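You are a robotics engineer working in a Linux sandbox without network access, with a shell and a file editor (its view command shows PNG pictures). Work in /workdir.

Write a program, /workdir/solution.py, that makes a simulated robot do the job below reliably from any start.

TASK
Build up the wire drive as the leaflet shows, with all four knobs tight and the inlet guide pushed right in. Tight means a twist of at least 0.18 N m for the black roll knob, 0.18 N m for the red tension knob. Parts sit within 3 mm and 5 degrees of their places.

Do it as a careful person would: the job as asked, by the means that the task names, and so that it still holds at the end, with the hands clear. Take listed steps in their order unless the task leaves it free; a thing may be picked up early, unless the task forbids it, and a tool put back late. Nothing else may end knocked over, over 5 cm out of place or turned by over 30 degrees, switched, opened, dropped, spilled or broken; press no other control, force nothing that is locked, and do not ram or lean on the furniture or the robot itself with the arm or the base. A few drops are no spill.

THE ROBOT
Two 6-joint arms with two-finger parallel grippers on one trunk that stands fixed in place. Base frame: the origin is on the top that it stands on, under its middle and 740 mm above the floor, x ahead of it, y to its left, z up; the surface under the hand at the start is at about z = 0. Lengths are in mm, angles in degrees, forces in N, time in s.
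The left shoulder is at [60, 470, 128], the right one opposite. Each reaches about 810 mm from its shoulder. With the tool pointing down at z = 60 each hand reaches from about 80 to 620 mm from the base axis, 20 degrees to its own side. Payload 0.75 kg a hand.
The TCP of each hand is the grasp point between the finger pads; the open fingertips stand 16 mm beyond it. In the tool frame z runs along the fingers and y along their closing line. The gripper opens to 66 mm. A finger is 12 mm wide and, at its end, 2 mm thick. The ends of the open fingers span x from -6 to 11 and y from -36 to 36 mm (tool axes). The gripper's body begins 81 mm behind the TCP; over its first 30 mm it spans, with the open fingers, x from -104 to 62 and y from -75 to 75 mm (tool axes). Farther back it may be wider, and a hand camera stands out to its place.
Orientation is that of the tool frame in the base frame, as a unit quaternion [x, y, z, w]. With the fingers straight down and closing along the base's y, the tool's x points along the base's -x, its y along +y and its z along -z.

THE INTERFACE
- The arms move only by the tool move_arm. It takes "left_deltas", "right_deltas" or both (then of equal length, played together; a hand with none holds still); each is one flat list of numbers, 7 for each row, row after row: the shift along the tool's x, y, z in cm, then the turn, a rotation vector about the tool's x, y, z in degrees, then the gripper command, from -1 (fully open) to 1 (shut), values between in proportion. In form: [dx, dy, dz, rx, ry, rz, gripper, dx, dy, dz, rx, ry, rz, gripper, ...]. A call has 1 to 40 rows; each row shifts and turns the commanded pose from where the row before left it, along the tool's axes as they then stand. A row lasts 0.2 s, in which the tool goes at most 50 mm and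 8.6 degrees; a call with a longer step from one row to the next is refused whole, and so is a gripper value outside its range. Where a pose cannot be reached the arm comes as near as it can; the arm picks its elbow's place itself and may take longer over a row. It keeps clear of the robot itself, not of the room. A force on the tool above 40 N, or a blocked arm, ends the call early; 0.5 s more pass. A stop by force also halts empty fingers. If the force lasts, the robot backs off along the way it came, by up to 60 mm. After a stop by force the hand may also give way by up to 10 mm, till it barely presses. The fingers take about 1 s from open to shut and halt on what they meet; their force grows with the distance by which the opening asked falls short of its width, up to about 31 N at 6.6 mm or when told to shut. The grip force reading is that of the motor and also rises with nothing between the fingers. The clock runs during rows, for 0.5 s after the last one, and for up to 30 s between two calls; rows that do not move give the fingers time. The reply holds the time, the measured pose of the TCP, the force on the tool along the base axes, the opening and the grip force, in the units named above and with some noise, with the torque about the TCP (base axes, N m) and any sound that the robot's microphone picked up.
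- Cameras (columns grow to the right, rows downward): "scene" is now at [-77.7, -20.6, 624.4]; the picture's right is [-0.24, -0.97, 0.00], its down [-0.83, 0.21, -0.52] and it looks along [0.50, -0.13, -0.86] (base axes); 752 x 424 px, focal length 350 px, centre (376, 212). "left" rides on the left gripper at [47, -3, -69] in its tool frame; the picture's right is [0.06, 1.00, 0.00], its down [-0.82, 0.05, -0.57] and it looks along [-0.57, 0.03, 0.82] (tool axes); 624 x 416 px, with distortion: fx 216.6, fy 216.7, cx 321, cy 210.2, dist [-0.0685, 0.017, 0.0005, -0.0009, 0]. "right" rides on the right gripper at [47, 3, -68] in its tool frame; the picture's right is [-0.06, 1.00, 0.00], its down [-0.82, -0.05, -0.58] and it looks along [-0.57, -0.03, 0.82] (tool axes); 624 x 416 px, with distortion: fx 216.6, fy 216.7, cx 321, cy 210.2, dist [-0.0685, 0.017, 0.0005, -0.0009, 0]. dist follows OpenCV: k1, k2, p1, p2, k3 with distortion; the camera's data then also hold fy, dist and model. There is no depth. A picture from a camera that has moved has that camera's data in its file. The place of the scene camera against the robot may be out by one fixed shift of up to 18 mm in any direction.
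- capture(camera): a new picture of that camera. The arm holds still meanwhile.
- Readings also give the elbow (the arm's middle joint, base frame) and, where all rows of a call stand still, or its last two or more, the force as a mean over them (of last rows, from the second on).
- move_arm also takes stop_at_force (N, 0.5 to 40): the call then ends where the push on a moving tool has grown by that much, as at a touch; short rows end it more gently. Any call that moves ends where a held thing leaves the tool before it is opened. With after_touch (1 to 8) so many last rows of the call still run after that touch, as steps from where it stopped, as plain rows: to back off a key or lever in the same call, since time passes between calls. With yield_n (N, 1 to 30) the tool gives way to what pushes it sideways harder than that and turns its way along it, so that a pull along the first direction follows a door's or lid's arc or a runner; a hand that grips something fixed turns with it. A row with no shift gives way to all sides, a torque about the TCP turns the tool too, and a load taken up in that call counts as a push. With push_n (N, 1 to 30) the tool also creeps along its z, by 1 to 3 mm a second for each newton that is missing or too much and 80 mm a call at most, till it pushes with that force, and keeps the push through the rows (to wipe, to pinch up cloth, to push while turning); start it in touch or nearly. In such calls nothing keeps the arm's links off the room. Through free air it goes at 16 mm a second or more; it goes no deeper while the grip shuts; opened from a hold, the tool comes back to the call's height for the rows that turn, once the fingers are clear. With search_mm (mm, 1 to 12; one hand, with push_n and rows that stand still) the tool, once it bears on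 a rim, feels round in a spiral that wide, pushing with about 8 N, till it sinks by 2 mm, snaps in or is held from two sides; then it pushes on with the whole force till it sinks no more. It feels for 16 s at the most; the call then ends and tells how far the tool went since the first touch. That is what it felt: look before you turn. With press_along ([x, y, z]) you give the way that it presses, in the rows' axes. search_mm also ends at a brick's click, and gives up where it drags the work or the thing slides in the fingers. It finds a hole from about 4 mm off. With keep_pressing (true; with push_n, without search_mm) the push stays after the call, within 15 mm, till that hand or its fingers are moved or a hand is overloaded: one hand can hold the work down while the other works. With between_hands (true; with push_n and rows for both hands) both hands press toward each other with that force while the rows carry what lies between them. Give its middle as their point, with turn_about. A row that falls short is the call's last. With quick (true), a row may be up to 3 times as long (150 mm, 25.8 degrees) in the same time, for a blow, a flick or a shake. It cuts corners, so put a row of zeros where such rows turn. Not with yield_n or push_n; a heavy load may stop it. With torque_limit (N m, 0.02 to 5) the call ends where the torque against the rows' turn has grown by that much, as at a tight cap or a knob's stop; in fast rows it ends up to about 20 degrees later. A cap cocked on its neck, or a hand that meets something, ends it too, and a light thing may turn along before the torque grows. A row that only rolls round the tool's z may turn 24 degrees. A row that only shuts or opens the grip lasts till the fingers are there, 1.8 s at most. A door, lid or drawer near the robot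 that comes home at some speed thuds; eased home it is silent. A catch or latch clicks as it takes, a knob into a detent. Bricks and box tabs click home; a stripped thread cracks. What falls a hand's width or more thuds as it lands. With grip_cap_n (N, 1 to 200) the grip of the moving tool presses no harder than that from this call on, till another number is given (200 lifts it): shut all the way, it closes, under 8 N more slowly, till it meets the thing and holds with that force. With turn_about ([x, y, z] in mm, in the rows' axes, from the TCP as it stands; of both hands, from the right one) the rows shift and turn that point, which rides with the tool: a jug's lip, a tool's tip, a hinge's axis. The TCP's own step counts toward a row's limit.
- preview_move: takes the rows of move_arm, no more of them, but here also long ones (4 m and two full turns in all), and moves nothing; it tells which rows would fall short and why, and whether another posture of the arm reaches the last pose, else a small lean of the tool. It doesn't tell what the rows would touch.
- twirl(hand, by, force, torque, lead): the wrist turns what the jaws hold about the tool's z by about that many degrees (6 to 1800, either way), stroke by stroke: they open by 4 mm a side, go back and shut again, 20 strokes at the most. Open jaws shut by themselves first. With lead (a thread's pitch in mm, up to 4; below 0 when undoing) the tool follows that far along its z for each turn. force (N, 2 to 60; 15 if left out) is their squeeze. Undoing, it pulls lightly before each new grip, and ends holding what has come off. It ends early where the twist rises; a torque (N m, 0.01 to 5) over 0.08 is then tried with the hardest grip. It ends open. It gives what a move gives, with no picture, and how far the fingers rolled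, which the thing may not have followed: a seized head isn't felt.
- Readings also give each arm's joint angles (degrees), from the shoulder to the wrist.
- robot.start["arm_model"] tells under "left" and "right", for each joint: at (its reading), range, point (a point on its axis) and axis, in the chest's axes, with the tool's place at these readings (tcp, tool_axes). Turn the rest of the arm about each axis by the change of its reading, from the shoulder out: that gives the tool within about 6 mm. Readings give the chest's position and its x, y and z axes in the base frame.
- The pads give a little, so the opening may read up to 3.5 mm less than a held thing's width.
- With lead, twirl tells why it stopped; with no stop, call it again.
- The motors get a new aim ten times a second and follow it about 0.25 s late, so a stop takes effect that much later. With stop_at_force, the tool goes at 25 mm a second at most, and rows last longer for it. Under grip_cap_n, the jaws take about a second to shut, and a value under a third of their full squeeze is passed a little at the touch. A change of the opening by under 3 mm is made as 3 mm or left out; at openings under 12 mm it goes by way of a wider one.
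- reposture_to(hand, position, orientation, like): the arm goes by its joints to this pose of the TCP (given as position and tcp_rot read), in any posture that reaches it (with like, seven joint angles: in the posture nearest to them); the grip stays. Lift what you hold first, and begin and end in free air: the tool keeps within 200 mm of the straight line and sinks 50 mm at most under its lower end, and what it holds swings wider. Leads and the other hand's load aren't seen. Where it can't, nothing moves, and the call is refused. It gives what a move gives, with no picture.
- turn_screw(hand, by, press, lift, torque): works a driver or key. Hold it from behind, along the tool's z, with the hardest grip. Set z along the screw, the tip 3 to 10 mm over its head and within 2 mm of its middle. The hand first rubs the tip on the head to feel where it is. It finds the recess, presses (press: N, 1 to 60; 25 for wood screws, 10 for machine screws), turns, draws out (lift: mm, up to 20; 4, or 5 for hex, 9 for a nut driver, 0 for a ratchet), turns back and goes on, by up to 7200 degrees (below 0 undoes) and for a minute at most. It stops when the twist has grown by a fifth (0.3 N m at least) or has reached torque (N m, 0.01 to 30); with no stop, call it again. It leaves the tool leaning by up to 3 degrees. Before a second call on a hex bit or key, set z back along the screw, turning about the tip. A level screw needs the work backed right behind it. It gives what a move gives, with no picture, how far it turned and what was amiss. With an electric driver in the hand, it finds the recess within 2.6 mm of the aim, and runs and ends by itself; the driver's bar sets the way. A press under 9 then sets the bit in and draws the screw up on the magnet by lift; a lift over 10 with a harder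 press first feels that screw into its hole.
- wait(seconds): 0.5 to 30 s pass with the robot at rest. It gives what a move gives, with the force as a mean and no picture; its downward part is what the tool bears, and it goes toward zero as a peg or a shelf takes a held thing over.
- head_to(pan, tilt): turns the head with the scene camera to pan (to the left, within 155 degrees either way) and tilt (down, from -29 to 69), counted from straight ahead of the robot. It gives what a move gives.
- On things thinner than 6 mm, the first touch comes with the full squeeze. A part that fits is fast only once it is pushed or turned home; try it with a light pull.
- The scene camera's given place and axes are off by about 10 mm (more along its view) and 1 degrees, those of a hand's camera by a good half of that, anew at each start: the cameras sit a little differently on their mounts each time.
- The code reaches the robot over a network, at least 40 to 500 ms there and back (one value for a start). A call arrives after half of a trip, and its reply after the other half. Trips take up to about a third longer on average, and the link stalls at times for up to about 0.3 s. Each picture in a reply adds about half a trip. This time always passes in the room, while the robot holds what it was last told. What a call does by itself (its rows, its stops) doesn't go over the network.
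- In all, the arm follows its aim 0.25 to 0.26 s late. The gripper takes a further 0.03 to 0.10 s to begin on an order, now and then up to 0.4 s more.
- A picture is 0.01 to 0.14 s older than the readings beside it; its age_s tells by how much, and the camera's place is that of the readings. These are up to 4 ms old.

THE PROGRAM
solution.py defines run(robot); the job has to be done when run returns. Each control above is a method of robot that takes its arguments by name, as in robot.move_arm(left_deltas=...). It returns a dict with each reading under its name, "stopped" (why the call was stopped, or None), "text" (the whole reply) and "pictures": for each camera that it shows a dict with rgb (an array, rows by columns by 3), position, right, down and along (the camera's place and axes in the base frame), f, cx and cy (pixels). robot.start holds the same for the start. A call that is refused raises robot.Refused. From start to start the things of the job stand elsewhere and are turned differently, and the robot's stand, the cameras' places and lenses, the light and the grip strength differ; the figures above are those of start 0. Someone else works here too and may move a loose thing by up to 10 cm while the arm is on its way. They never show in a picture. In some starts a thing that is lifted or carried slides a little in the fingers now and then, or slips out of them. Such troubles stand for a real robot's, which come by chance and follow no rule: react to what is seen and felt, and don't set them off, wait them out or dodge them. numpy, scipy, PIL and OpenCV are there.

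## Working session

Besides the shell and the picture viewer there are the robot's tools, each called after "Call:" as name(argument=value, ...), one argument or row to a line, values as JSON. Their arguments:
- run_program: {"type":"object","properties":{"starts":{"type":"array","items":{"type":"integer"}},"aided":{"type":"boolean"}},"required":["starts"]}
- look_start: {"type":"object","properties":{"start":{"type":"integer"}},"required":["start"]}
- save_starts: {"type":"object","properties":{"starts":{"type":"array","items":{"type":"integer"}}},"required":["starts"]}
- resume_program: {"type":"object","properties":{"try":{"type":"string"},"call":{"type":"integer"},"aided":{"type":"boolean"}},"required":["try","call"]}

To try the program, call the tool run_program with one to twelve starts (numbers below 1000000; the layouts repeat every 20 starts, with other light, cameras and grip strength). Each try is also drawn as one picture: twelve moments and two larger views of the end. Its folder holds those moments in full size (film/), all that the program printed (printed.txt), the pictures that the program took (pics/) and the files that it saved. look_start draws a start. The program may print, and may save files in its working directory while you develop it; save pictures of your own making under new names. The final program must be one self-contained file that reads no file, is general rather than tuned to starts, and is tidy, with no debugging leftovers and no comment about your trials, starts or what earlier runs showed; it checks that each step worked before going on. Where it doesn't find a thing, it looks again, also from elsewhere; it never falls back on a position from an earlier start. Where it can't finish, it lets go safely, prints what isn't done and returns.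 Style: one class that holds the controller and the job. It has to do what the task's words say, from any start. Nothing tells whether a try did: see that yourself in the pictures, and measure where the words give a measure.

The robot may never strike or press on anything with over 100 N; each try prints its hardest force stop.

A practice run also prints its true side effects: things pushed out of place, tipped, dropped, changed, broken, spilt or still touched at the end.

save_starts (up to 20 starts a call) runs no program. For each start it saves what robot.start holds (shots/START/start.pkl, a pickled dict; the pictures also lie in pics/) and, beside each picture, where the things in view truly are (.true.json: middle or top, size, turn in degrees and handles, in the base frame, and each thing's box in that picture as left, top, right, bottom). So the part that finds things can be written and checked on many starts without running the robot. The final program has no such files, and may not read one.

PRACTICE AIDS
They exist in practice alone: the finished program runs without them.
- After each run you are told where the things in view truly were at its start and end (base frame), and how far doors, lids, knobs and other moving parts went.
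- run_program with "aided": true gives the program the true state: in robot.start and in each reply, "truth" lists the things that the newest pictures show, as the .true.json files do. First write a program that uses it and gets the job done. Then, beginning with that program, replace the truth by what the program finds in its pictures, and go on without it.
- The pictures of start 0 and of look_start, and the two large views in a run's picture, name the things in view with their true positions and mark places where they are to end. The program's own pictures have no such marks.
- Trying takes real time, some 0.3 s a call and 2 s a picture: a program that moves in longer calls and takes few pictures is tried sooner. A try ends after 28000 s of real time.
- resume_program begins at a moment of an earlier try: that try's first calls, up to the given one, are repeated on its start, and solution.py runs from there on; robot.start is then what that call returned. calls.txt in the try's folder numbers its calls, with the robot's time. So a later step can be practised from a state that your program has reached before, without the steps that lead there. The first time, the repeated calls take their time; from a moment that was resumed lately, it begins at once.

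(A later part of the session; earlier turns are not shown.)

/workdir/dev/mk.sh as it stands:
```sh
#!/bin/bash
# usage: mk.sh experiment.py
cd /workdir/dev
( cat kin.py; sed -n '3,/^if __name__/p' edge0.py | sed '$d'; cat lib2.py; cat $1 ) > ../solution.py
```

```bash
cd /workdir; ls; ls src; wc -l src/*.py; cat src/mk.sh; cat src/a_geo.py
```

```text
__pycache__
dev
pics
runs
shots
solution.py
src
start0
v
a_geo.py
b_models.py
c_vision.py
col.py
core.py
d_ctrl.py
dev.py
du.py
e2.py
e3.py
e4.py
e5.py
e6.py
e_job.py
lay.py
mk.sh
pm.py
pr.sh
res.py
sh.py
t.py
t2.py
   258 src/a_geo.py
   124 src/b_models.py
   257 src/c_vision.py
    28 src/col.py
  1314 src/core.py
   312 src/d_ctrl.py
    61 src/dev.py
   106 src/du.py
    22 src/e2.py
    26 src/e3.py
    34 src/e4.py
    12 src/e5.py
     1 src/e6.py
   363 src/e_job.py
    27 src/lay.py
    28 src/pm.py
     5 src/res.py
     3 src/sh.py
    22 src/t.py
    21 src/t2.py
  3024 total
#!/bin/bash
cd /workdir/src
cat a_geo.py b_models.py c_vision.py d_ctrl.py e_job.py > core.py
( cat core.py dev.py $1 ) > ../solution.py
python -m py_compile ../solution.py
"""Builds up the wire drive in the order of its leaflet.

Lengths are in mm and angles in degrees. A pose is a 4 x 4 matrix.
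"""
import cv2
import numpy as np
from scipy.spatial.transform import Rotation

# ---------------------------------------------------------------- poses


def twist(d):
    """The pose of a shift (first three numbers) and a rotation vector (last three)."""
    pose = np.eye(4)
    pose[:3, :3] = cv2.Rodrigues(np.radians(np.asarray(d[3:], float)))[0]
    pose[:3, 3] = d[:3]
    return pose


def untwist(pose):
    return np.r_[pose[:3, 3], Rotation.from_matrix(pose[:3, :3]).as_rotvec(degrees=True)]


def shift(x=0.0, y=0.0, z=0.0):
    pose = np.eye(4)
    pose[:3, 3] = x, y, z
    return pose


def turn(axis, angle):
    i, j = {'x': (1, 2), 'y': (2, 0), 'z': (0, 1)}[axis]
    pose = np.eye(4)
    pose[i, i] = pose[j, j] = np.cos(np.radians(angle))
    pose[j, i] = np.sin(np.radians(angle))
    pose[i, j] = -pose[j, i]
    return pose


def inv(pose):
    return np.linalg.inv(pose)


def apply(pose, points):
    return np.asarray(points, float) @ pose[:3, :3].T + pose[:3, 3]


def unit(v):
    return v / (np.linalg.norm(v, axis=-1, keepdims=True) + 1e-12)


def wrap(angle, period=360):
    return (angle + period / 2) % period - period / 2


def yaw_of(pose):
    return np.degrees(np.arctan2(pose[1, 0] - pose[0, 1], pose[0, 0] + pose[1, 1]))


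def tilt_of(pose):
    return np.degrees(np.arccos(np.clip(pose[2, 2], -1, 1)))


def spread(*deviations):
    return np.diag(np.square(np.array(deviations, float)))


def spread_at(covariance, pose):
    """The same doubt, told in a frame that has that pose in the first."""
    slopes = np.transpose([untwist(inv(pose) @ twist(d) @ pose) / 0.01 for d in np.eye(6) * 0.01])
    return slopes @ covariance @ slopes.T


def levelled(pose):
    return shift(*pose[:3, 3]) @ turn('z', yaw_of(pose))


def apart(a, b):
    return np.linalg.norm(a[:3, 3] - b[:3, 3])


# ---------------------------------------------------------------- the arms

SIDE = {'left': -1, 'right': 1}
UPPER_ARM, FOREARM, HAND_LENGTH, ELBOW_BEND = 305.9, 300.0, 199.7, 11.31
JOINT_LOW = np.array([-175, -104, 2, -175, -105, -175.0])
JOINT_HIGH = np.array([79, 70, 152, 175, 126, 175.0])  # Beyond these the arm meets its own base.
DOWN = turn('y', 180)
OTHER = {'left': 'right', 'right': 'left'}
CAMERA_MOUNT = {'left': twist([47.3, -2.9, -67.8, -28.075, -26.413, 83.595]),
                'right': twist([46.95, 2.5, -68.2, -26.872, -28.505, 90.184])}


def shoulder(hand):
    return np.array([60, -470 * SIDE[hand], 128.0])


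def forward(hand, q):
    """The tool's pose at the joint angles q."""
    s = SIDE[hand]
    return (shift(*shoulder(hand)) @ turn('z', s * q[0]) @ turn('y', q[1] + ELBOW_BEND)
            @ shift(z=UPPER_ARM) @ turn('y', q[2] - 90 - ELBOW_BEND) @ shift(FOREARM)
            @ turn('x', s * q[3]) @ turn('y', q[4]) @ turn('x', s * q[5])
            @ shift(HAND_LENGTH) @ turn('y', 90))


def joints(hand, pose):
    """The joint angles, elbow up, for a pose of the tool; None if it is too far away."""
    s = SIDE[hand]
    wrist = pose[:3, 3] - pose[:3, 2] * HAND_LENGTH - shoulder(hand)
    d = np.linalg.norm(wrist)
    if not 60 < d < UPPER_ARM + FOREARM - 0.2:
        return None
    waist = np.degrees(np.arctan2(wrist[1], wrist[0]))
    lift = np.degrees(np.arccos((UPPER_ARM ** 2 + d * d - FOREARM ** 2) / (2 * UPPER_ARM * d)))
    inner = np.degrees(np.arccos((UPPER_ARM ** 2 + FOREARM ** 2 - d * d) / (2 * UPPER_ARM * FOREARM)))
    q1 = 90 - np.degrees(np.arcsin(wrist[2] / d)) - lift - ELBOW_BEND
    q2 = 180 - inner + ELBOW_BEND
    m = (turn('z', waist) @ turn('y', q1 + q2 - 90)).T @ pose @ turn('y', -90)
    q3, q4, q5 = np.degrees([np.arctan2(m[1, 0], -m[2, 0]), np.arccos(np.clip(m[0, 0], -1, 1)),
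                             np.arctan2(m[0, 1], m[0, 2])])
    return np.array([s * waist, q1, q2, s * q3, q4, s * q5])


def motor_aim(hand, q, lag):
    """The commanded pose at which the joints rest at q; lag (-1 to 1) is their place within friction."""
    reach = np.hypot(*(forward(hand, q)[:2, 3] - shoulder(hand)[:2]))
    friction = np.array([0.1, 0.15 + 0.0013 * reach, 0.38, 0.2, 0.25, 0.18])
    sag = np.array([0, friction[1] + 0.2, 0.45, 0, 0, 0])
    return forward(hand, q - sag - lag * friction)


# ---------------------------------------------------------------- shapes
#
# A shape is a list of convex solids. Each solid carries marks: points on its edges, by which it is
# found in a picture. A mark is a row of: point (3), direction (3), the normals of the two faces
# that meet there (3 + 3), the edge's rounding, and its weight as an outline and as a crease.


def marks_along(a, b, n1, n2, rounding=0.0, weights=(1, 0.5), step=2.5, trim=1.5):
    a, b = np.array(a, float), np.array(b, float)
    length = np.linalg.norm(b - a) - 2 * trim
    count = max(1, int(length / step))
    points = a + np.outer(trim + length * (np.arange(count) + 0.5) / count, unit(b - a))
    return np.c_[points, np.tile(np.r_[unit(b - a), n1, n2, rounding, weights], (count, 1))]


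def marks_around(radius, z, face, side, rounding=0.0, weights=(1, 0.5), centre=(0, 0)):
    """Marks on a circle where a face (+1 up, -1 down) meets a wall (side 1) or just ends (side 0)."""
    count = max(12, int(radius * 3.5))
    angle = np.arange(count) * 2 * np.pi / count
    out = np.c_[np.cos(angle), np.sin(angle), 0 * angle]
    up = np.tile([0, 0, face], (count, 1))
    points = out * (radius - rounding) + [*centre, z - face * rounding]
    return np.c_[points, np.cross([0, 0, 1], out), up, out if side else up,
                 np.tile([rounding, *weights], (count, 1))]


def prism(outline, z0, z1, colour, at=np.eye(4), rounding=0.0, weights=(1, 0.5), holes=(), step=2.5):
    """An upright prism on an anticlockwise outline, with holes (x, y, radius) in its top."""
    outline = np.array(outline, float)
    along = unit(np.roll(outline, -1, 0) - outline)
    normals = np.c_[along[:, 1], -along[:, 0], 0 * along[:, 0]]
    before = np.roll(normals, 1, 0)
    corners = np.c_[outline, 0 * along[:, 0]]
    core = corners - rounding * (normals + before) / (1 + (normals * before).sum(1))[:, None]
    low, high = core + [0, 0, z0 + rounding], core + [0, 0, z1 - rounding]
    marks = [marks_around(r, z1, 1, 0, weights=(0, 1), centre=(x, y)) for x, y, r in holes]
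    for i, normal in enumerate(normals):
        j = (i + 1) % len(normals)
        marks += [marks_along(low[i], high[i], before[i], normal, rounding, weights, step),
                  marks_along(high[i], high[j], [0, 0, 1], normal, rounding, weights, step),
                  marks_along(low[i], low[j], [0, 0, -1], normal, rounding, weights, step)]
    rim = np.linspace(corners, np.roll(corners, -1, 0), 4, endpoint=False).reshape(-1, 3)
    return dict(at=at, colour=colour, marks=np.vstack(marks), z=(z0, z1), corners=corners, rim=rim, holes=holes,
                normals=normals, offsets=(normals * corners).sum(1), slack=0.3 + 0.35 * rounding)


def box(x, y, z, colour, **options):
    return prism([(x[0], y[0]), (x[1], y[0]), (x[1], y[1]), (x[0], y[1])], *z, colour, **options)


def rod(radius, z0, z1, colour, at=np.eye(4), show='side top foot', rounding=0.0, holes=(), weight=1.0):
    """An upright cylinder; show names the edges that are sharp enough to be looked for."""
    marks = [np.zeros((0, 15))] + [marks_around(r, z1, 1, 0, weights=(0, 1)) for r in holes]
    if 'top' in show:
        marks.append(marks_around(radius, z1, 1, 1, rounding, (weight, weight / 2)))
    if 'foot' in show:
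        marks.append(marks_around(radius, z0, -1, 1, rounding, (weight, 0)))
    rim = np.array([turn('z', angle)[:3, 0] * radius for angle in range(0, 360, 30)])
    return dict(at=at, colour=colour, marks=np.vstack(marks), z=(z0, z1), radius=radius, rim=rim,
                holes=[(0, 0, r) for r in holes], side=weight * ('side' in show), slack=0.3 + 0.35 * rounding)


def placed(shape, pose):
    return [dict(solid, at=pose @ solid['at']) for solid in shape]


def hull(shape):
    """Points on the upper and lower rims of the shape's solids."""
    return np.vstack([apply(solid['at'], solid['rim'] + [0, 0, z]) for solid in shape for z in solid['z']])


def solid_edges(solid, eye):
    """Points, directions, outward normals (zero on creases) and weights of the edges facing the eye."""
    eye = apply(inv(solid['at']), eye)
    m = solid['marks']
    a, b = (((eye - m[:, :3]) * m[:, i:i + 3]).sum(1, keepdims=True) for i in (6, 9))
    crease = (a > 0) & (b > 0)
    normals = unit(np.where(crease, m[:, 6:9] + m[:, 9:12], abs(b) * m[:, 6:9] + abs(a) * m[:, 9:12]))
    weights = np.where(crease, m[:, 14:], m[:, 13:14] * ((a > 0) | (b > 0)))
    rows = [np.c_[m[:, :3] + m[:, 12:13] * normals, m[:, 3:6], normals * ~crease, weights]]
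    if solid.get('side') and np.hypot(*eye[:2]) > 1.2 * solid['radius']:
        z = np.arange(solid['z'][0] + 1.5, solid['z'][1] - 1, 2)
        for sign in (-1, 1):
            angle = np.arctan2(eye[1], eye[0]) + sign * np.arccos(solid['radius'] / np.hypot(*eye[:2]))
            out = np.array([np.cos(angle), np.sin(angle), 0])
            rows.append(np.c_[out * solid['radius'] + np.outer(z, [0, 0, 1]),
                              np.tile(np.r_[0, 0, 1, out, solid['side']], (len(z), 1))])
    rows = np.vstack(rows)
    rows = rows[rows[:, 9] > 0]
    axes = solid['at'][:3, :3].T
    return np.c_[apply(solid['at'], rows[:, :3]), rows[:, 3:6] @ axes, rows[:, 6:9] @ axes, rows[:, 9]]


def ray_entry(solid, eye, points, grow=0.0):
    """Where the rays from the eye (0) to the points (1) enter the solid; inf where they miss it."""
    back = inv(solid['at'])
    eye = apply(back, eye)
    rays = apply(back, points) - eye + 1e-9
    ends = (np.array(solid['z']) + [-grow, grow] - eye[2]) / rays[:, 2:]
    enter, leave = ends.min(1), ends.max(1)
    if 'radius' in solid:
        a, b = (rays[:, :2] ** 2).sum(1), rays[:, :2] @ eye[:2]
        root = np.sqrt(np.maximum(b * b - a * (eye[:2] @ eye[:2] - (solid['radius'] + grow) ** 2), 0))
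        enter, leave = np.maximum(enter, (-b - root) / a), np.minimum(leave, (-b + root) / a)
    else:
        rate = rays @ solid['normals'].T
        cuts = (solid['offsets'] + grow - solid['normals'] @ eye) / rate
        enter = np.maximum(enter, np.where(rate < 0, cuts, -np.inf).max(1))
        leave = np.minimum(leave, np.where(rate > 0, cuts, np.inf).min(1))
    return np.where((enter < leave) & (leave > 0), enter, np.inf)


def gap_to(shape, points):
    """The distance of each point from the shape, below zero inside it."""
    gaps = np.full(len(points), np.inf)
    for solid in shape:
        p = apply(inv(solid['at']), points)
        if 'radius' in solid:
            across = np.hypot(p[:, 0], p[:, 1]) - solid['radius']
        else:
            across = (p @ solid['normals'].T - solid['offsets']).max(1)
        along = np.maximum(solid['z'][0] - p[:, 2], p[:, 2] - solid['z'][1])
        outside = np.hypot(np.maximum(across, 0), np.maximum(along, 0))
        gaps = np.minimum(gaps, outside + np.minimum(np.maximum(across, along), 0))
    return gaps
```

```bash
cd /workdir; cat src/b_models.py; cat src/c_vision.py
```

```text
# ---------------------------------------------------------------- the drive and its parts
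#
# The drive's frame lies on the table under the two dowels, x toward the motor and y along the wire.
# A part's frame lies in the plane on which it stands, turned as it is to sit on the drive.

ALONG_X, ALONG_Y = turn('y', 90), turn('x', -90)
PLATE = box((-65, 70), (-100, 100), (40, 50), 'grey', rounding=2.7, weights=(1, 0), step=3)
BLOCKS = [box((-13, 13), (-11, 11), (47, 81), 'grey', at=shift(0, y), rounding=0.8, step=3) for y in (87, -87)]
DRIVE = [PLATE, *BLOCKS,
         rod(21, 50, 63, 'grey', shift(-35), show=''),
         rod(3.9, -125, -69, 'brass', shift(z=69) @ ALONG_Y, show='side'),
         box((-60, 65), (-92, 92), (0, 41), 'blue', weights=(0, 0)),
         box((-12, 12), (-114, 114), (0, 7), 'black', weights=(0, 0)),
         rod(23, 60, 131, 'black', shift(0, -20, 24) @ ALONG_X, show='')]
for sign in (1, -1):
    DRIVE += [rod(8.9, 50, 52, 'grey', shift(-20.5, 40 * sign), show='top', weight=0.6),
              rod(4.9, 52, 74, 'grey', shift(-20.5, 40 * sign), show='side'),
              rod(4, 74, 84, 'grey', shift(-20.5, 40 * sign), show='side'),
              rod(2.4, 50, 60.5, 'grey', shift(0, 9 * sign), show='side foot'),
              rod(3.9, 50, 73.5, 'grey', shift(44, 17 * sign), show='side foot'),
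              rod(3.9, 50, 81, 'grey', shift(44, 63 * sign), show='side foot')]
LEAFLET = [box((0, 4), (-215, 215), (0, 330), 'white', at=turn('y', 35))]

LYING = shift(z=8) @ turn('x', 90)
HEXAGON = [(9.15 * np.cos(a), 9.15 * np.sin(a)) for a in np.arange(6) * np.pi / 3]
SHAPES = {
    'centre guide': [box((-7.9, 7.9), (-16.9, 16.9), (0, 33.9), 'white', rounding=0.7, step=2)],
    'gear': [rod(20.9, 0, 10.9, 'steel', weight=0.3), rod(10.8, 10.9, 23, 'steel', show='side top', holes=[5.1])],
    'feed roll': [rod(19.9, 0, 13.7, 'blue', rounding=0.3, holes=[11.45])],
    'black knob': [rod(14.4, 5.3, 16, 'black', weight=0.4), rod(13.2, 16, 20, 'black', show='top'),
                   rod(9, 0, 5.3, 'black', show='')],
    'pressure arm': [box((-11.9, 11.9), (-33.9, 33.9), (0, 22), 'light', rounding=0.4,
                         holes=[(0, 23, 4.2), (0, -23, 4.2)]),
                     rod(14.9, 12.5, 25.7, 'black', shift(-27.3), show='side top', rounding=0.5),
                     rod(5, 25.7, 27.5, 'light', shift(-27.3), show='top'),
                     box((-37.6, -11.9), (-11.8, 11.8), (0, 12.5), 'light', weights=(0.4, 0))],
    'red knob': [rod(13, 5.3, 23.8, 'red', weight=0.4), rod(11.3, 23.8, 28, 'red', show='top'),
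                 rod(9, 0, 5.3, 'red', show='')],
    'inlet guide': [prism(HEXAGON, -18, 0, 'brass', LYING, rounding=0.1, step=1.5),
                    rod(3.8, 0, 23, 'brass', LYING, show='side'), rod(2.1, 23, 28.8, 'brass', LYING, show='top')],
}
PERIOD = dict.fromkeys(SHAPES, 0) | {'centre guide': 180, 'pressure arm': 360, 'inlet guide': 360}

# The fingers' edges in the tool frame, for the finger on the +y side of a shut gripper.
FINGER_EDGES = [((5, 0, 16.56), (0, 0, 16.44), (0, -1, 1)),
                ((-3.81, 0.57, 10), (-18.32, 4.62, -30), (-1, -1, 0)),
                ((9.34, 3.84, 12), (14.1, 14.43, -12), (1, 0.3, 0))]
FINGER_OUTLINE = [(8.4, 0, 16.6), (8.4, 1.9, 16.6), (14.1, 14.4, -12), (14.1, 40, -12), (14.1, 90, -12),
                  (-30, 70, -60), (-31, 8.1, -65), (-18.3, 4.6, -30), (-1.5, 0, 16.5)]


# Sections of a finger: z, from x, to x, thickness.
FINGER_SECTIONS = [(-70, -25, 25, 27), (-45, -28, 28, 27), (-25, -16.5, 18, 20), (-12, -12, 14, 14.4),
                   (0, -7.4, 11.7, 9.1), (8, -4.6, 10, 5.6), (16.5, -1.5, 8.4, 2)]
FINGERTIPS = shift(3.4, 0, 16.5)


def hand_points(opening):
    """Points on the hand's surface in the tool frame, and the room that each should be given."""
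    sections = np.array(FINGER_SECTIONS)
    points = []
    for z in (16.5, 12, 8, 4, 0, -6, -12, -18, -25, -35, -45, -58, -70):
        x0, x1, thick = (np.interp(z, sections[:, 0], column) for column in sections.T[1:])
        points += [(x, side * (opening / 2 + y), z) for x in np.linspace(x0, x1, 3)
                   for y in (0.1 * (16.5 - z), thick) for side in (1, -1)]
    points += [(x, y, -81) for x in (-35, 0, 35) for y in range(-75, 76, 25)]
    points += [(x, y, z) for x in (-104, -70) for y in (-30, 0, 30) for z in (-81, -125)]
    points += [(x, y, z) for x, z in ((42, -58), (68, -60), (68, -85)) for y in (-15, 15)]
    points = np.array(points, float)
    return points, np.interp(points[:, 2], (-80, 16.5), (8, 0))


def grip_at(x, y, z, heading, pitch, tips=FINGERTIPS):
    """A part's pose in the tool frame, held with the fingertips at that point of it."""
    lifted = shift(x, y, z + 5 * abs(np.sin(np.radians(pitch))))
    return inv(lifted @ turn('z', heading) @ turn('y', pitch) @ DOWN @ inv(tips))


def grips(x, y, z, headings, width, cost=0.0):
    return [dict(pose=grip_at(x, y, z, heading, pitch), width=width, cost=cost + (pitch / 20) ** 2, fits=pitch > -30)
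            for heading in headings for pitch in (0, -12, -24, -33, -41, 15)]


def knob_grips(z, width):
    """A knob is screwed on only when it is held on the axis of the wrist."""
    on_axis = dict(pose=grip_at(0, 0, z, 0, 0, shift(z=16.5)), width=width, cost=0, fits=True)
    return [on_axis] + [dict(grip, fits=False) for grip in grips(0, 0, z - 2, [0], width)]


# The ways to hold each part: its pose in the tool frame, its width there, a cost, and whether it can be fitted so.
GRIPS = {'centre guide': grips(0, 0, 17, [90], 15.8) + grips(0, 0, 17, [0], 33.8, 0.5),
         'gear': grips(0, 0, 12.5, [0], 21.6),
         'feed roll': grips(0, 0, 2.5, [0], 39.8),
         'black knob': knob_grips(9, 28.8),
         'pressure arm': grips(0, 25, 5, [90, 270], 23.8) + grips(0, -25, 5, [90, 270], 23.8),
         'red knob': knob_grips(11, 26),
         'inlet guide': grips(0, 11.5, 2.5, [90, 270], 18.3)}

# The leaflet's steps: the part, its seat on the drive, the way out of the seat, and how far along it the part comes free.
UP, LEFT = np.array([0, 0, 1.0]), np.array([0, 1.0, 0])
LIFT = 28 * UP
STEPS = [dict(kind=kind, seat=seat, out=out, depth=depth) for kind, seat, out, depth in [
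    ('centre guide', shift(z=50), UP, 10.5),
    *[('gear', shift(-20.5, y, 52), UP, 32) for y in (40, -40)],
    *[('feed roll', shift(-20.5, y, 63), UP, 12) for y in (40, -40)],
    *[('black knob', shift(-20.5, y, 75), UP, 9) for y in (40, -40)],
    *[('pressure arm', shift(44, y, 50), UP, 31) for y in (40, -40)],
    *[('red knob', shift(44, y, 72), UP, 9) for y in (63, -63)],
    ('inlet guide', shift(0, 98, 61), LEFT, 29)]]


def shape_of(part):
    return placed(SHAPES[part['kind']], part['pose'])


def middle_of(part):
    return hull(shape_of(part)).mean(0, keepdims=True)


def overlap(a, b):
    """Whether two sightings of parts claim the same piece of the table."""
    return min(gap_to(shape_of(a), middle_of(b))[0], gap_to(shape_of(b), middle_of(a))[0]) < 4


# ---------------------------------------------------------------- pictures


def project(view, points):
    """Pixels of points given in the camera's frame."""
    depth = np.maximum(points[..., 2], 1)
    x, y = np.clip(points[..., 0] / depth, -2.2, 2.2), np.clip(points[..., 1] / depth, -2.2, 2.2)
    k1, k2, p1, p2, _ = view.get('dist', np.zeros(5))
    r = x * x + y * y
    bulge = 1 + k1 * r + k2 * r * r
    u = x * bulge + 2 * p1 * x * y + p2 * (r + 2 * x * x)
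    v = y * bulge + p1 * (r + 2 * y * y) + 2 * p2 * x * y
    return np.stack([view['f'] * u + view['cx'], view.get('fy', view['f']) * v + view['cy']], -1)


def lookup(image, pixels, outside=0):
    """The image's values at the nearest pixels."""
    u, v = np.round(pixels[..., 0]).astype(int), np.round(pixels[..., 1]).astype(int)
    inside = (u >= 3) & (u < image.shape[1] - 3) & (v >= 3) & (v < image.shape[0] - 3)
    values = image[v * inside, u * inside]
    values[~inside] = outside
    return values


def finger_mask(view, mount, width):
    """True where the fingers may fill the picture of their hand's camera."""
    mask = np.zeros(view['rgb'].shape[:2], np.uint8)
    corners = np.array(FINGER_OUTLINE) + [0, width / 2, 0]
    outline = np.linspace(corners, np.roll(corners, -1, 0), 6, axis=1).reshape(-1, 3)
    for sign in (1, -1):
        pixels = project(view, apply(inv(mount), outline * [1, sign, 1]))
        cv2.fillPoly(mask, [np.round(pixels).astype(np.int32)], 1)
    return cv2.dilate(mask, cv2.getStructuringElement(cv2.MORPH_ELLIPSE, (7, 7))) > 0


def finger_edges(width):
    rows = [marks_along(a, b, out, out, step=1.5, trim=0) for a, b, out in FINGER_EDGES]
    rows = np.vstack(rows)[:, :10]
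    rows[:, 1] += width / 2
    rows[:, 9] = 1
    return np.vstack([rows, rows * [1, -1, 1, 1, -1, 1, 1, -1, 1, 1]])


def edge_channels(rgb):
    image = cv2.GaussianBlur(rgb.astype(np.float32), (0, 0), 0.6)
    r, g, b = image.transpose(2, 0, 1)
    return np.dstack([image.mean(2), 1.5 * (r - b), 1.5 * (g - (r + b) / 2)])


def visible_edges(view, shape, pose, screens=()):
    """The shape's edges that the view can show; pose takes the shape to the camera's frame."""
    eye = inv(pose)[:3, 3]
    rows = np.vstack([solid_edges(solid, eye) for solid in shape])
    points = apply(pose, rows[:, :3])
    rows = rows[(points[:, 2] > 20) & lookup(view['free'], project(view, points))]
    for solid in shape:
        rows = rows[ray_entry(solid, eye, rows[:, :3], -solid['slack']) >= 1]
    for solid in screens:
        rows = rows[ray_entry(solid, eye, rows[:, :3], 1.5) >= 1]
    return rows


def find_edges(image, pixels, normals, reach, falling):
    """Offsets along the normals to the best edge within reach, and its strength (0 for none)."""
    steps = np.arange(-reach - 1.5, reach + 1.6, 0.5)
    profile = 0
    for aside in (-1, 0, 1):
        start = pixels + aside * normals[:, ::-1] * [-1, 1]
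        grid = (start[:, None] + normals[:, None] * steps[:, None]).astype(np.float32)
        samples = cv2.remap(image, grid, None, cv2.INTER_CUBIC, borderMode=cv2.BORDER_REPLICATE)
        profile = profile + samples.reshape(len(pixels), len(steps), -1) / 3
    slope = (profile[:, :-3] - profile[:, 3:]) / 1.5
    slope = np.maximum(slope[..., 0], 0) if falling else np.linalg.norm(slope, axis=2)
    places = steps[2:-3] + 0.25
    left, middle, right = slope[:, :-2], slope[:, 1:-1], slope[:, 2:]
    peak = (middle > left) & (middle >= right) & (middle > 4)
    score = peak * middle ** 0.7 * np.exp(-0.5 * (places / (0.6 * reach)) ** 2)
    best = np.arange(len(pixels)), score.argmax(1)
    fine = 0.25 * (left - right)[best] / np.minimum((left - 2 * middle + right)[best], -1e-6)
    return (places[best[1]] + fine) * peak[best], middle[best] * peak[best]


def fit_edges(view, edges_at, prior, covariance, coarse=(), fine=(4, 2.5, 2, 2), likeness=None, start=None):
    """Moves a shape from its prior pose (camera frame) till its edges lie on those of the picture.

    The coarse passes look for the outline only, where the likeness image falls. Returns the pose, its
    covariance and the share of the edges that the picture bears out.
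    """
    pose = prior if start is None else start
    stiffness = np.linalg.inv(covariance)
    information, share = stiffness, 0.0
    for number, reach in enumerate((*coarse, *fine)):
        rough = number < len(coarse)
        rows = edges_at(pose)
        if rough:
            rows = rows[rows[:, 6:9].any(1)]
        if len(rows) < 8:
            return prior, covariance, 0.0
        points = rows[:, :3]
        pixels = project(view, apply(pose, points))
        along = unit(project(view, apply(pose, points + 0.1 * rows[:, 3:6])) - pixels)
        normals = along[:, ::-1] * [-1, 1]
        outward = project(view, apply(pose, points + 0.1 * rows[:, 6:9])) - pixels
        normals[(normals * outward).sum(1) < 0] *= -1
        offsets, strength = find_edges(likeness if rough else view['edges'], pixels, normals, reach, rough)
        found = pixels + normals * offsets[:, None]
        for step in range(5):
            errors = [((project(view, apply(pose @ twist(d), points)) - found) * normals).sum(1)
                      for d in np.eye(7, 6, -1) * 0.01]
            error, slopes = errors[0], (np.array(errors[1:]) - errors[0]).T / 0.01
            scale = max(0.6, 0.5 * reach / (step + 1))
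            weights = rows[:, 9] * np.minimum(strength / 12, 1) / (1.5 * scale * (1 + (error / scale) ** 2)) ** 2
            information = slopes.T @ (slopes * weights[:, None]) + stiffness
            pull = slopes.T @ (weights * error) + stiffness @ untwist(inv(prior) @ pose)
            pose = pose @ twist(-np.linalg.solve(information, pull))
        share = np.average((strength > 0) & (abs(error) < 0.8), weights=rows[:, 9])
    return pose, np.linalg.inv(information), share


# Warmth, greenness and lightness of each material against the table's wood: the means, then the spreads.
# Walls look warmer and darker than tops, because the table lights them.
MATERIALS = {'wood': (0, 0, -0.1, 0.1, 0.035, 0.5), 'white': (-0.47, -0.04, 0.52, 0.14, 0.06, 0.2),
             'light': (-0.5, -0.03, 0.12, 0.14, 0.06, 0.3), 'steel': (-0.48, -0.04, -0.12, 0.15, 0.06, 0.42),
             'black': (-0.42, -0.04, -1.05, 0.17, 0.06, 0.28), 'blue': (-1.4, -0.1, -0.45, 0.29, 0.08, 0.45),
             'red': (0.78, -0.55, -0.5, 0.3, 0.13, 0.4), 'brass': (0.2, 0.14, -0.3, 0.17, 0.055, 0.45)}
MATERIALS.update({name + ' wall': np.add(values, (0.16, 0.02, -0.3, 0.02, 0, 0.04))
                  for name, values in MATERIALS.items() if name != 'wood'})


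def tones(rgb):
    r, g, b = np.log(cv2.GaussianBlur(rgb.astype(np.float32), (0, 0), 0.7) + 6).transpose(2, 0, 1)
    return np.dstack([r - b, g - (r + b) / 2, (r + g + b) / 3])


def level_grid(step, height=0):
    """Points of a level plane over the table, in rows along y."""
    return np.mgrid[0:760:step, -480:480:step, height:height + 1].transpose(1, 2, 3, 0)[:, :, 0]


def seen_at(view, image, points):
    return lookup(image, project(view, apply(inv(view['pose']), points)))


def wood_tone(view):
    """The colour of the table in this picture."""
    points = level_grid(6)[15:80, 25:-25]
    seen = seen_at(view, tones(view['rgb']), points)[seen_at(view, view['free'], points)]
    return np.median(seen[abs(seen[:, 0] - np.percentile(seen[:, 0], 75)) < 0.15], axis=0)


def likenesses(rgb, wood):
    """For each material, an image (0 to 1) of how much more each pixel is like it than like the wood."""
    tone = (tones(rgb) - wood).astype(np.float32)
    odds = {name: np.exp(-0.5 * np.square((tone - np.float32(m[:3])) / np.float32(m[3:])).sum(2))
            for name, m in MATERIALS.items()}
    return {name: odd / (odd + (name != 'wood') * odds['wood'] + 0.05) for name, odd in odds.items()}


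def find_patch(view, material, height, inner, outer):
    """The pose of a level rectangle of that material with wood round it, and how well it matches."""
    grid = level_grid(2, height)
    votes = seen_at(view, (view['like'][material] - view['like']['wood']) * view['free'], grid)
    votes = cv2.copyMakeBorder(votes, *[120] * 4, cv2.BORDER_CONSTANT)
    best = np.eye(4), 0.0
    for yaw in range(-30, 31, 2):
        pattern = np.zeros((241, 241), np.float32)
        for (x0, x1, y), value in ((outer, -1), (inner, 1)):
            corners = apply(turn('z', yaw), [(x0, -y, 0), (x1, -y, 0), (x1, y, 0), (x0, y, 0)])
            cv2.fillPoly(pattern, [np.round(120 + corners[:, 1::-1] / 2).astype(np.int32)], value)
        _, score, _, (j, i) = cv2.minMaxLoc(cv2.matchTemplate(votes, pattern, cv2.TM_CCORR) / abs(pattern).sum())
        if score > best[1]:
            best = shift(*grid[i, j, :2]) @ turn('z', yaw), score
    return best


def find_drive(view):
    return find_patch(view, 'steel', 50, (-65, 70, 100), (-85, 90, 120))


def find_leaflet(view):
    return find_patch(view, 'white wall', 0, (0, 30, 215), (-25, 20, 235))


def covered(view, shape):
    """True where the shape lies in the picture, with a little to spare."""
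    rows, columns = view['free'].shape
    pixels = np.mgrid[1.5:columns:4, 1.5:rows:4].T
    matrix = np.array([[view['f'], 0, view['cx']], [0, view.get('fy', view['f']), view['cy']], [0, 0, 1]])
    rays = cv2.undistortPoints(pixels.reshape(-1, 1, 2), matrix, np.array(view.get('dist', np.zeros(5)), float))
    points = apply(view['pose'], np.c_[rays[:, 0], np.ones(len(rays))] * 1000)
    hit = np.any([ray_entry(solid, view['pose'][:3, 3], points, 3) < 1 for solid in shape], axis=0)
    return cv2.resize(np.float32(hit).reshape(pixels.shape[:2]), (columns, rows)) > 0.3


def template(shape, eye):
    """Points on the shape as the eye sees it, by material; those listed as wood lie just round it."""
    corners = hull(shape)
    centre = (corners.min(0) + corners.max(0)) / 2
    size = np.linalg.norm(corners - centre, axis=1).max() + 8
    aims = centre + np.mgrid[-1:1:30j, -1:1:30j].reshape(2, -1).T @ np.linalg.svd([centre - eye])[2][1:] * size
    depths = np.array([[ray_entry(solid, eye, aims, grow) for solid in shape] for grow in (0, 1.5, 6)])
    inner, near, outer = depths.min(1)
    points = eye + (aims - eye) * np.minimum(np.where(np.isinf(inner), outer, inner), 9)[:, None]
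    groups = [('wood', np.isfinite(outer) & np.isinf(near))]
    for solid, depth in zip(shape, depths[0]):
        hit = np.isfinite(depth) & (depth == inner)
        for x, y, radius in solid['holes']:
            hit &= np.hypot(*(apply(inv(solid['at']), points)[:, :2] - (x, y)).T) > radius + 1
        top = points[:, 2] > hull([solid])[:, 2].max() - 1.5
        groups += [(solid['colour'], hit & top), (solid['colour'] + ' wall', hit & ~top)]
    return [(material, points[chosen]) for material, chosen in groups if chosen.any()]


def match(view, shape, moves):
    """How well (0 to 1) the colours bear out the shape after each of those shifts."""
    back = inv(view['pose'])
    found, seen, counts = np.zeros((3, 2, len(moves)))
    for material, points in template(shape, view['pose'][:3, 3]):
        pixels = project(view, apply(back, points + moves[:, None]))
        clear, ring = lookup(view['clear'], pixels), int(material == 'wood')
        found[ring] += (lookup(view['like'][material], pixels) * clear).sum(1)
        seen[ring] += clear.sum(1)
        counts[ring] += len(points)
    return np.prod((found + 0.6 * (counts - seen)) / np.maximum(counts, 1), axis=0) * (seen[0] > 0.45 * counts[0])


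def best_match(view, kind, pose, reach, turns):
    """The pose near the given one, shifted along the table and turned, that best matches the colours."""
    score = 0.0
    for size, angles in ((reach, turns), (3, (0, -7, 7)), (1.5, (0, -3, 3))):
        moves = np.mgrid[-1:1:7j, -1:1:7j, 0:1].reshape(3, -1).T * size
        centre = shift(*hull(placed(SHAPES[kind], pose)).mean(0))
        poses = [centre @ turn('z', angle) @ inv(centre) @ pose for angle in angles[:len(turns)]]
        scores = np.array([match(view, placed(SHAPES[kind], p), moves) for p in poses])
        i, j = np.unravel_index(scores.argmax(), scores.shape)
        pose, score = shift(*moves[j]) @ poses[i], scores[i, j]
        if score < 0.3:
            break
    return pose, score


def find_parts(view, kinds):
    """The kind, pose and score of each part of those kinds that stands on the table in this picture."""
    found, eye = [], view['pose'][:3, 3]
    for kind in kinds:
        corners = hull(SHAPES[kind])
        centre = corners.mean(0)
        grid = level_grid(3, centre[2])
        like = sum(view['like'][colour] for colour in {solid['colour'] for solid in SHAPES[kind]})
        like = seen_at(view, np.minimum(like, 1) * view['clear'], grid)
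        size = np.sqrt(np.prod(np.ptp(corners, axis=0)[:2])) / 3
        blobs = cv2.GaussianBlur(like, (0, 0), 0.3 * size) - cv2.GaussianBlur(like, (0, 0), 0.9 * size)
        peaks = (blobs == cv2.dilate(blobs, np.ones((9, 9)))) & (blobs > 0.18)
        for x, y, _ in grid[peaks & (np.linalg.norm(grid - eye, axis=2) < 2.5 * eye[2])]:
            turns = range(0, PERIOD[kind], 20) or [0]
            found.append((kind, *best_match(view, kind, shift(x - centre[0], y - centre[1]), 12, turns)))
    return [part for part in found if part[2] > 0.45]
```

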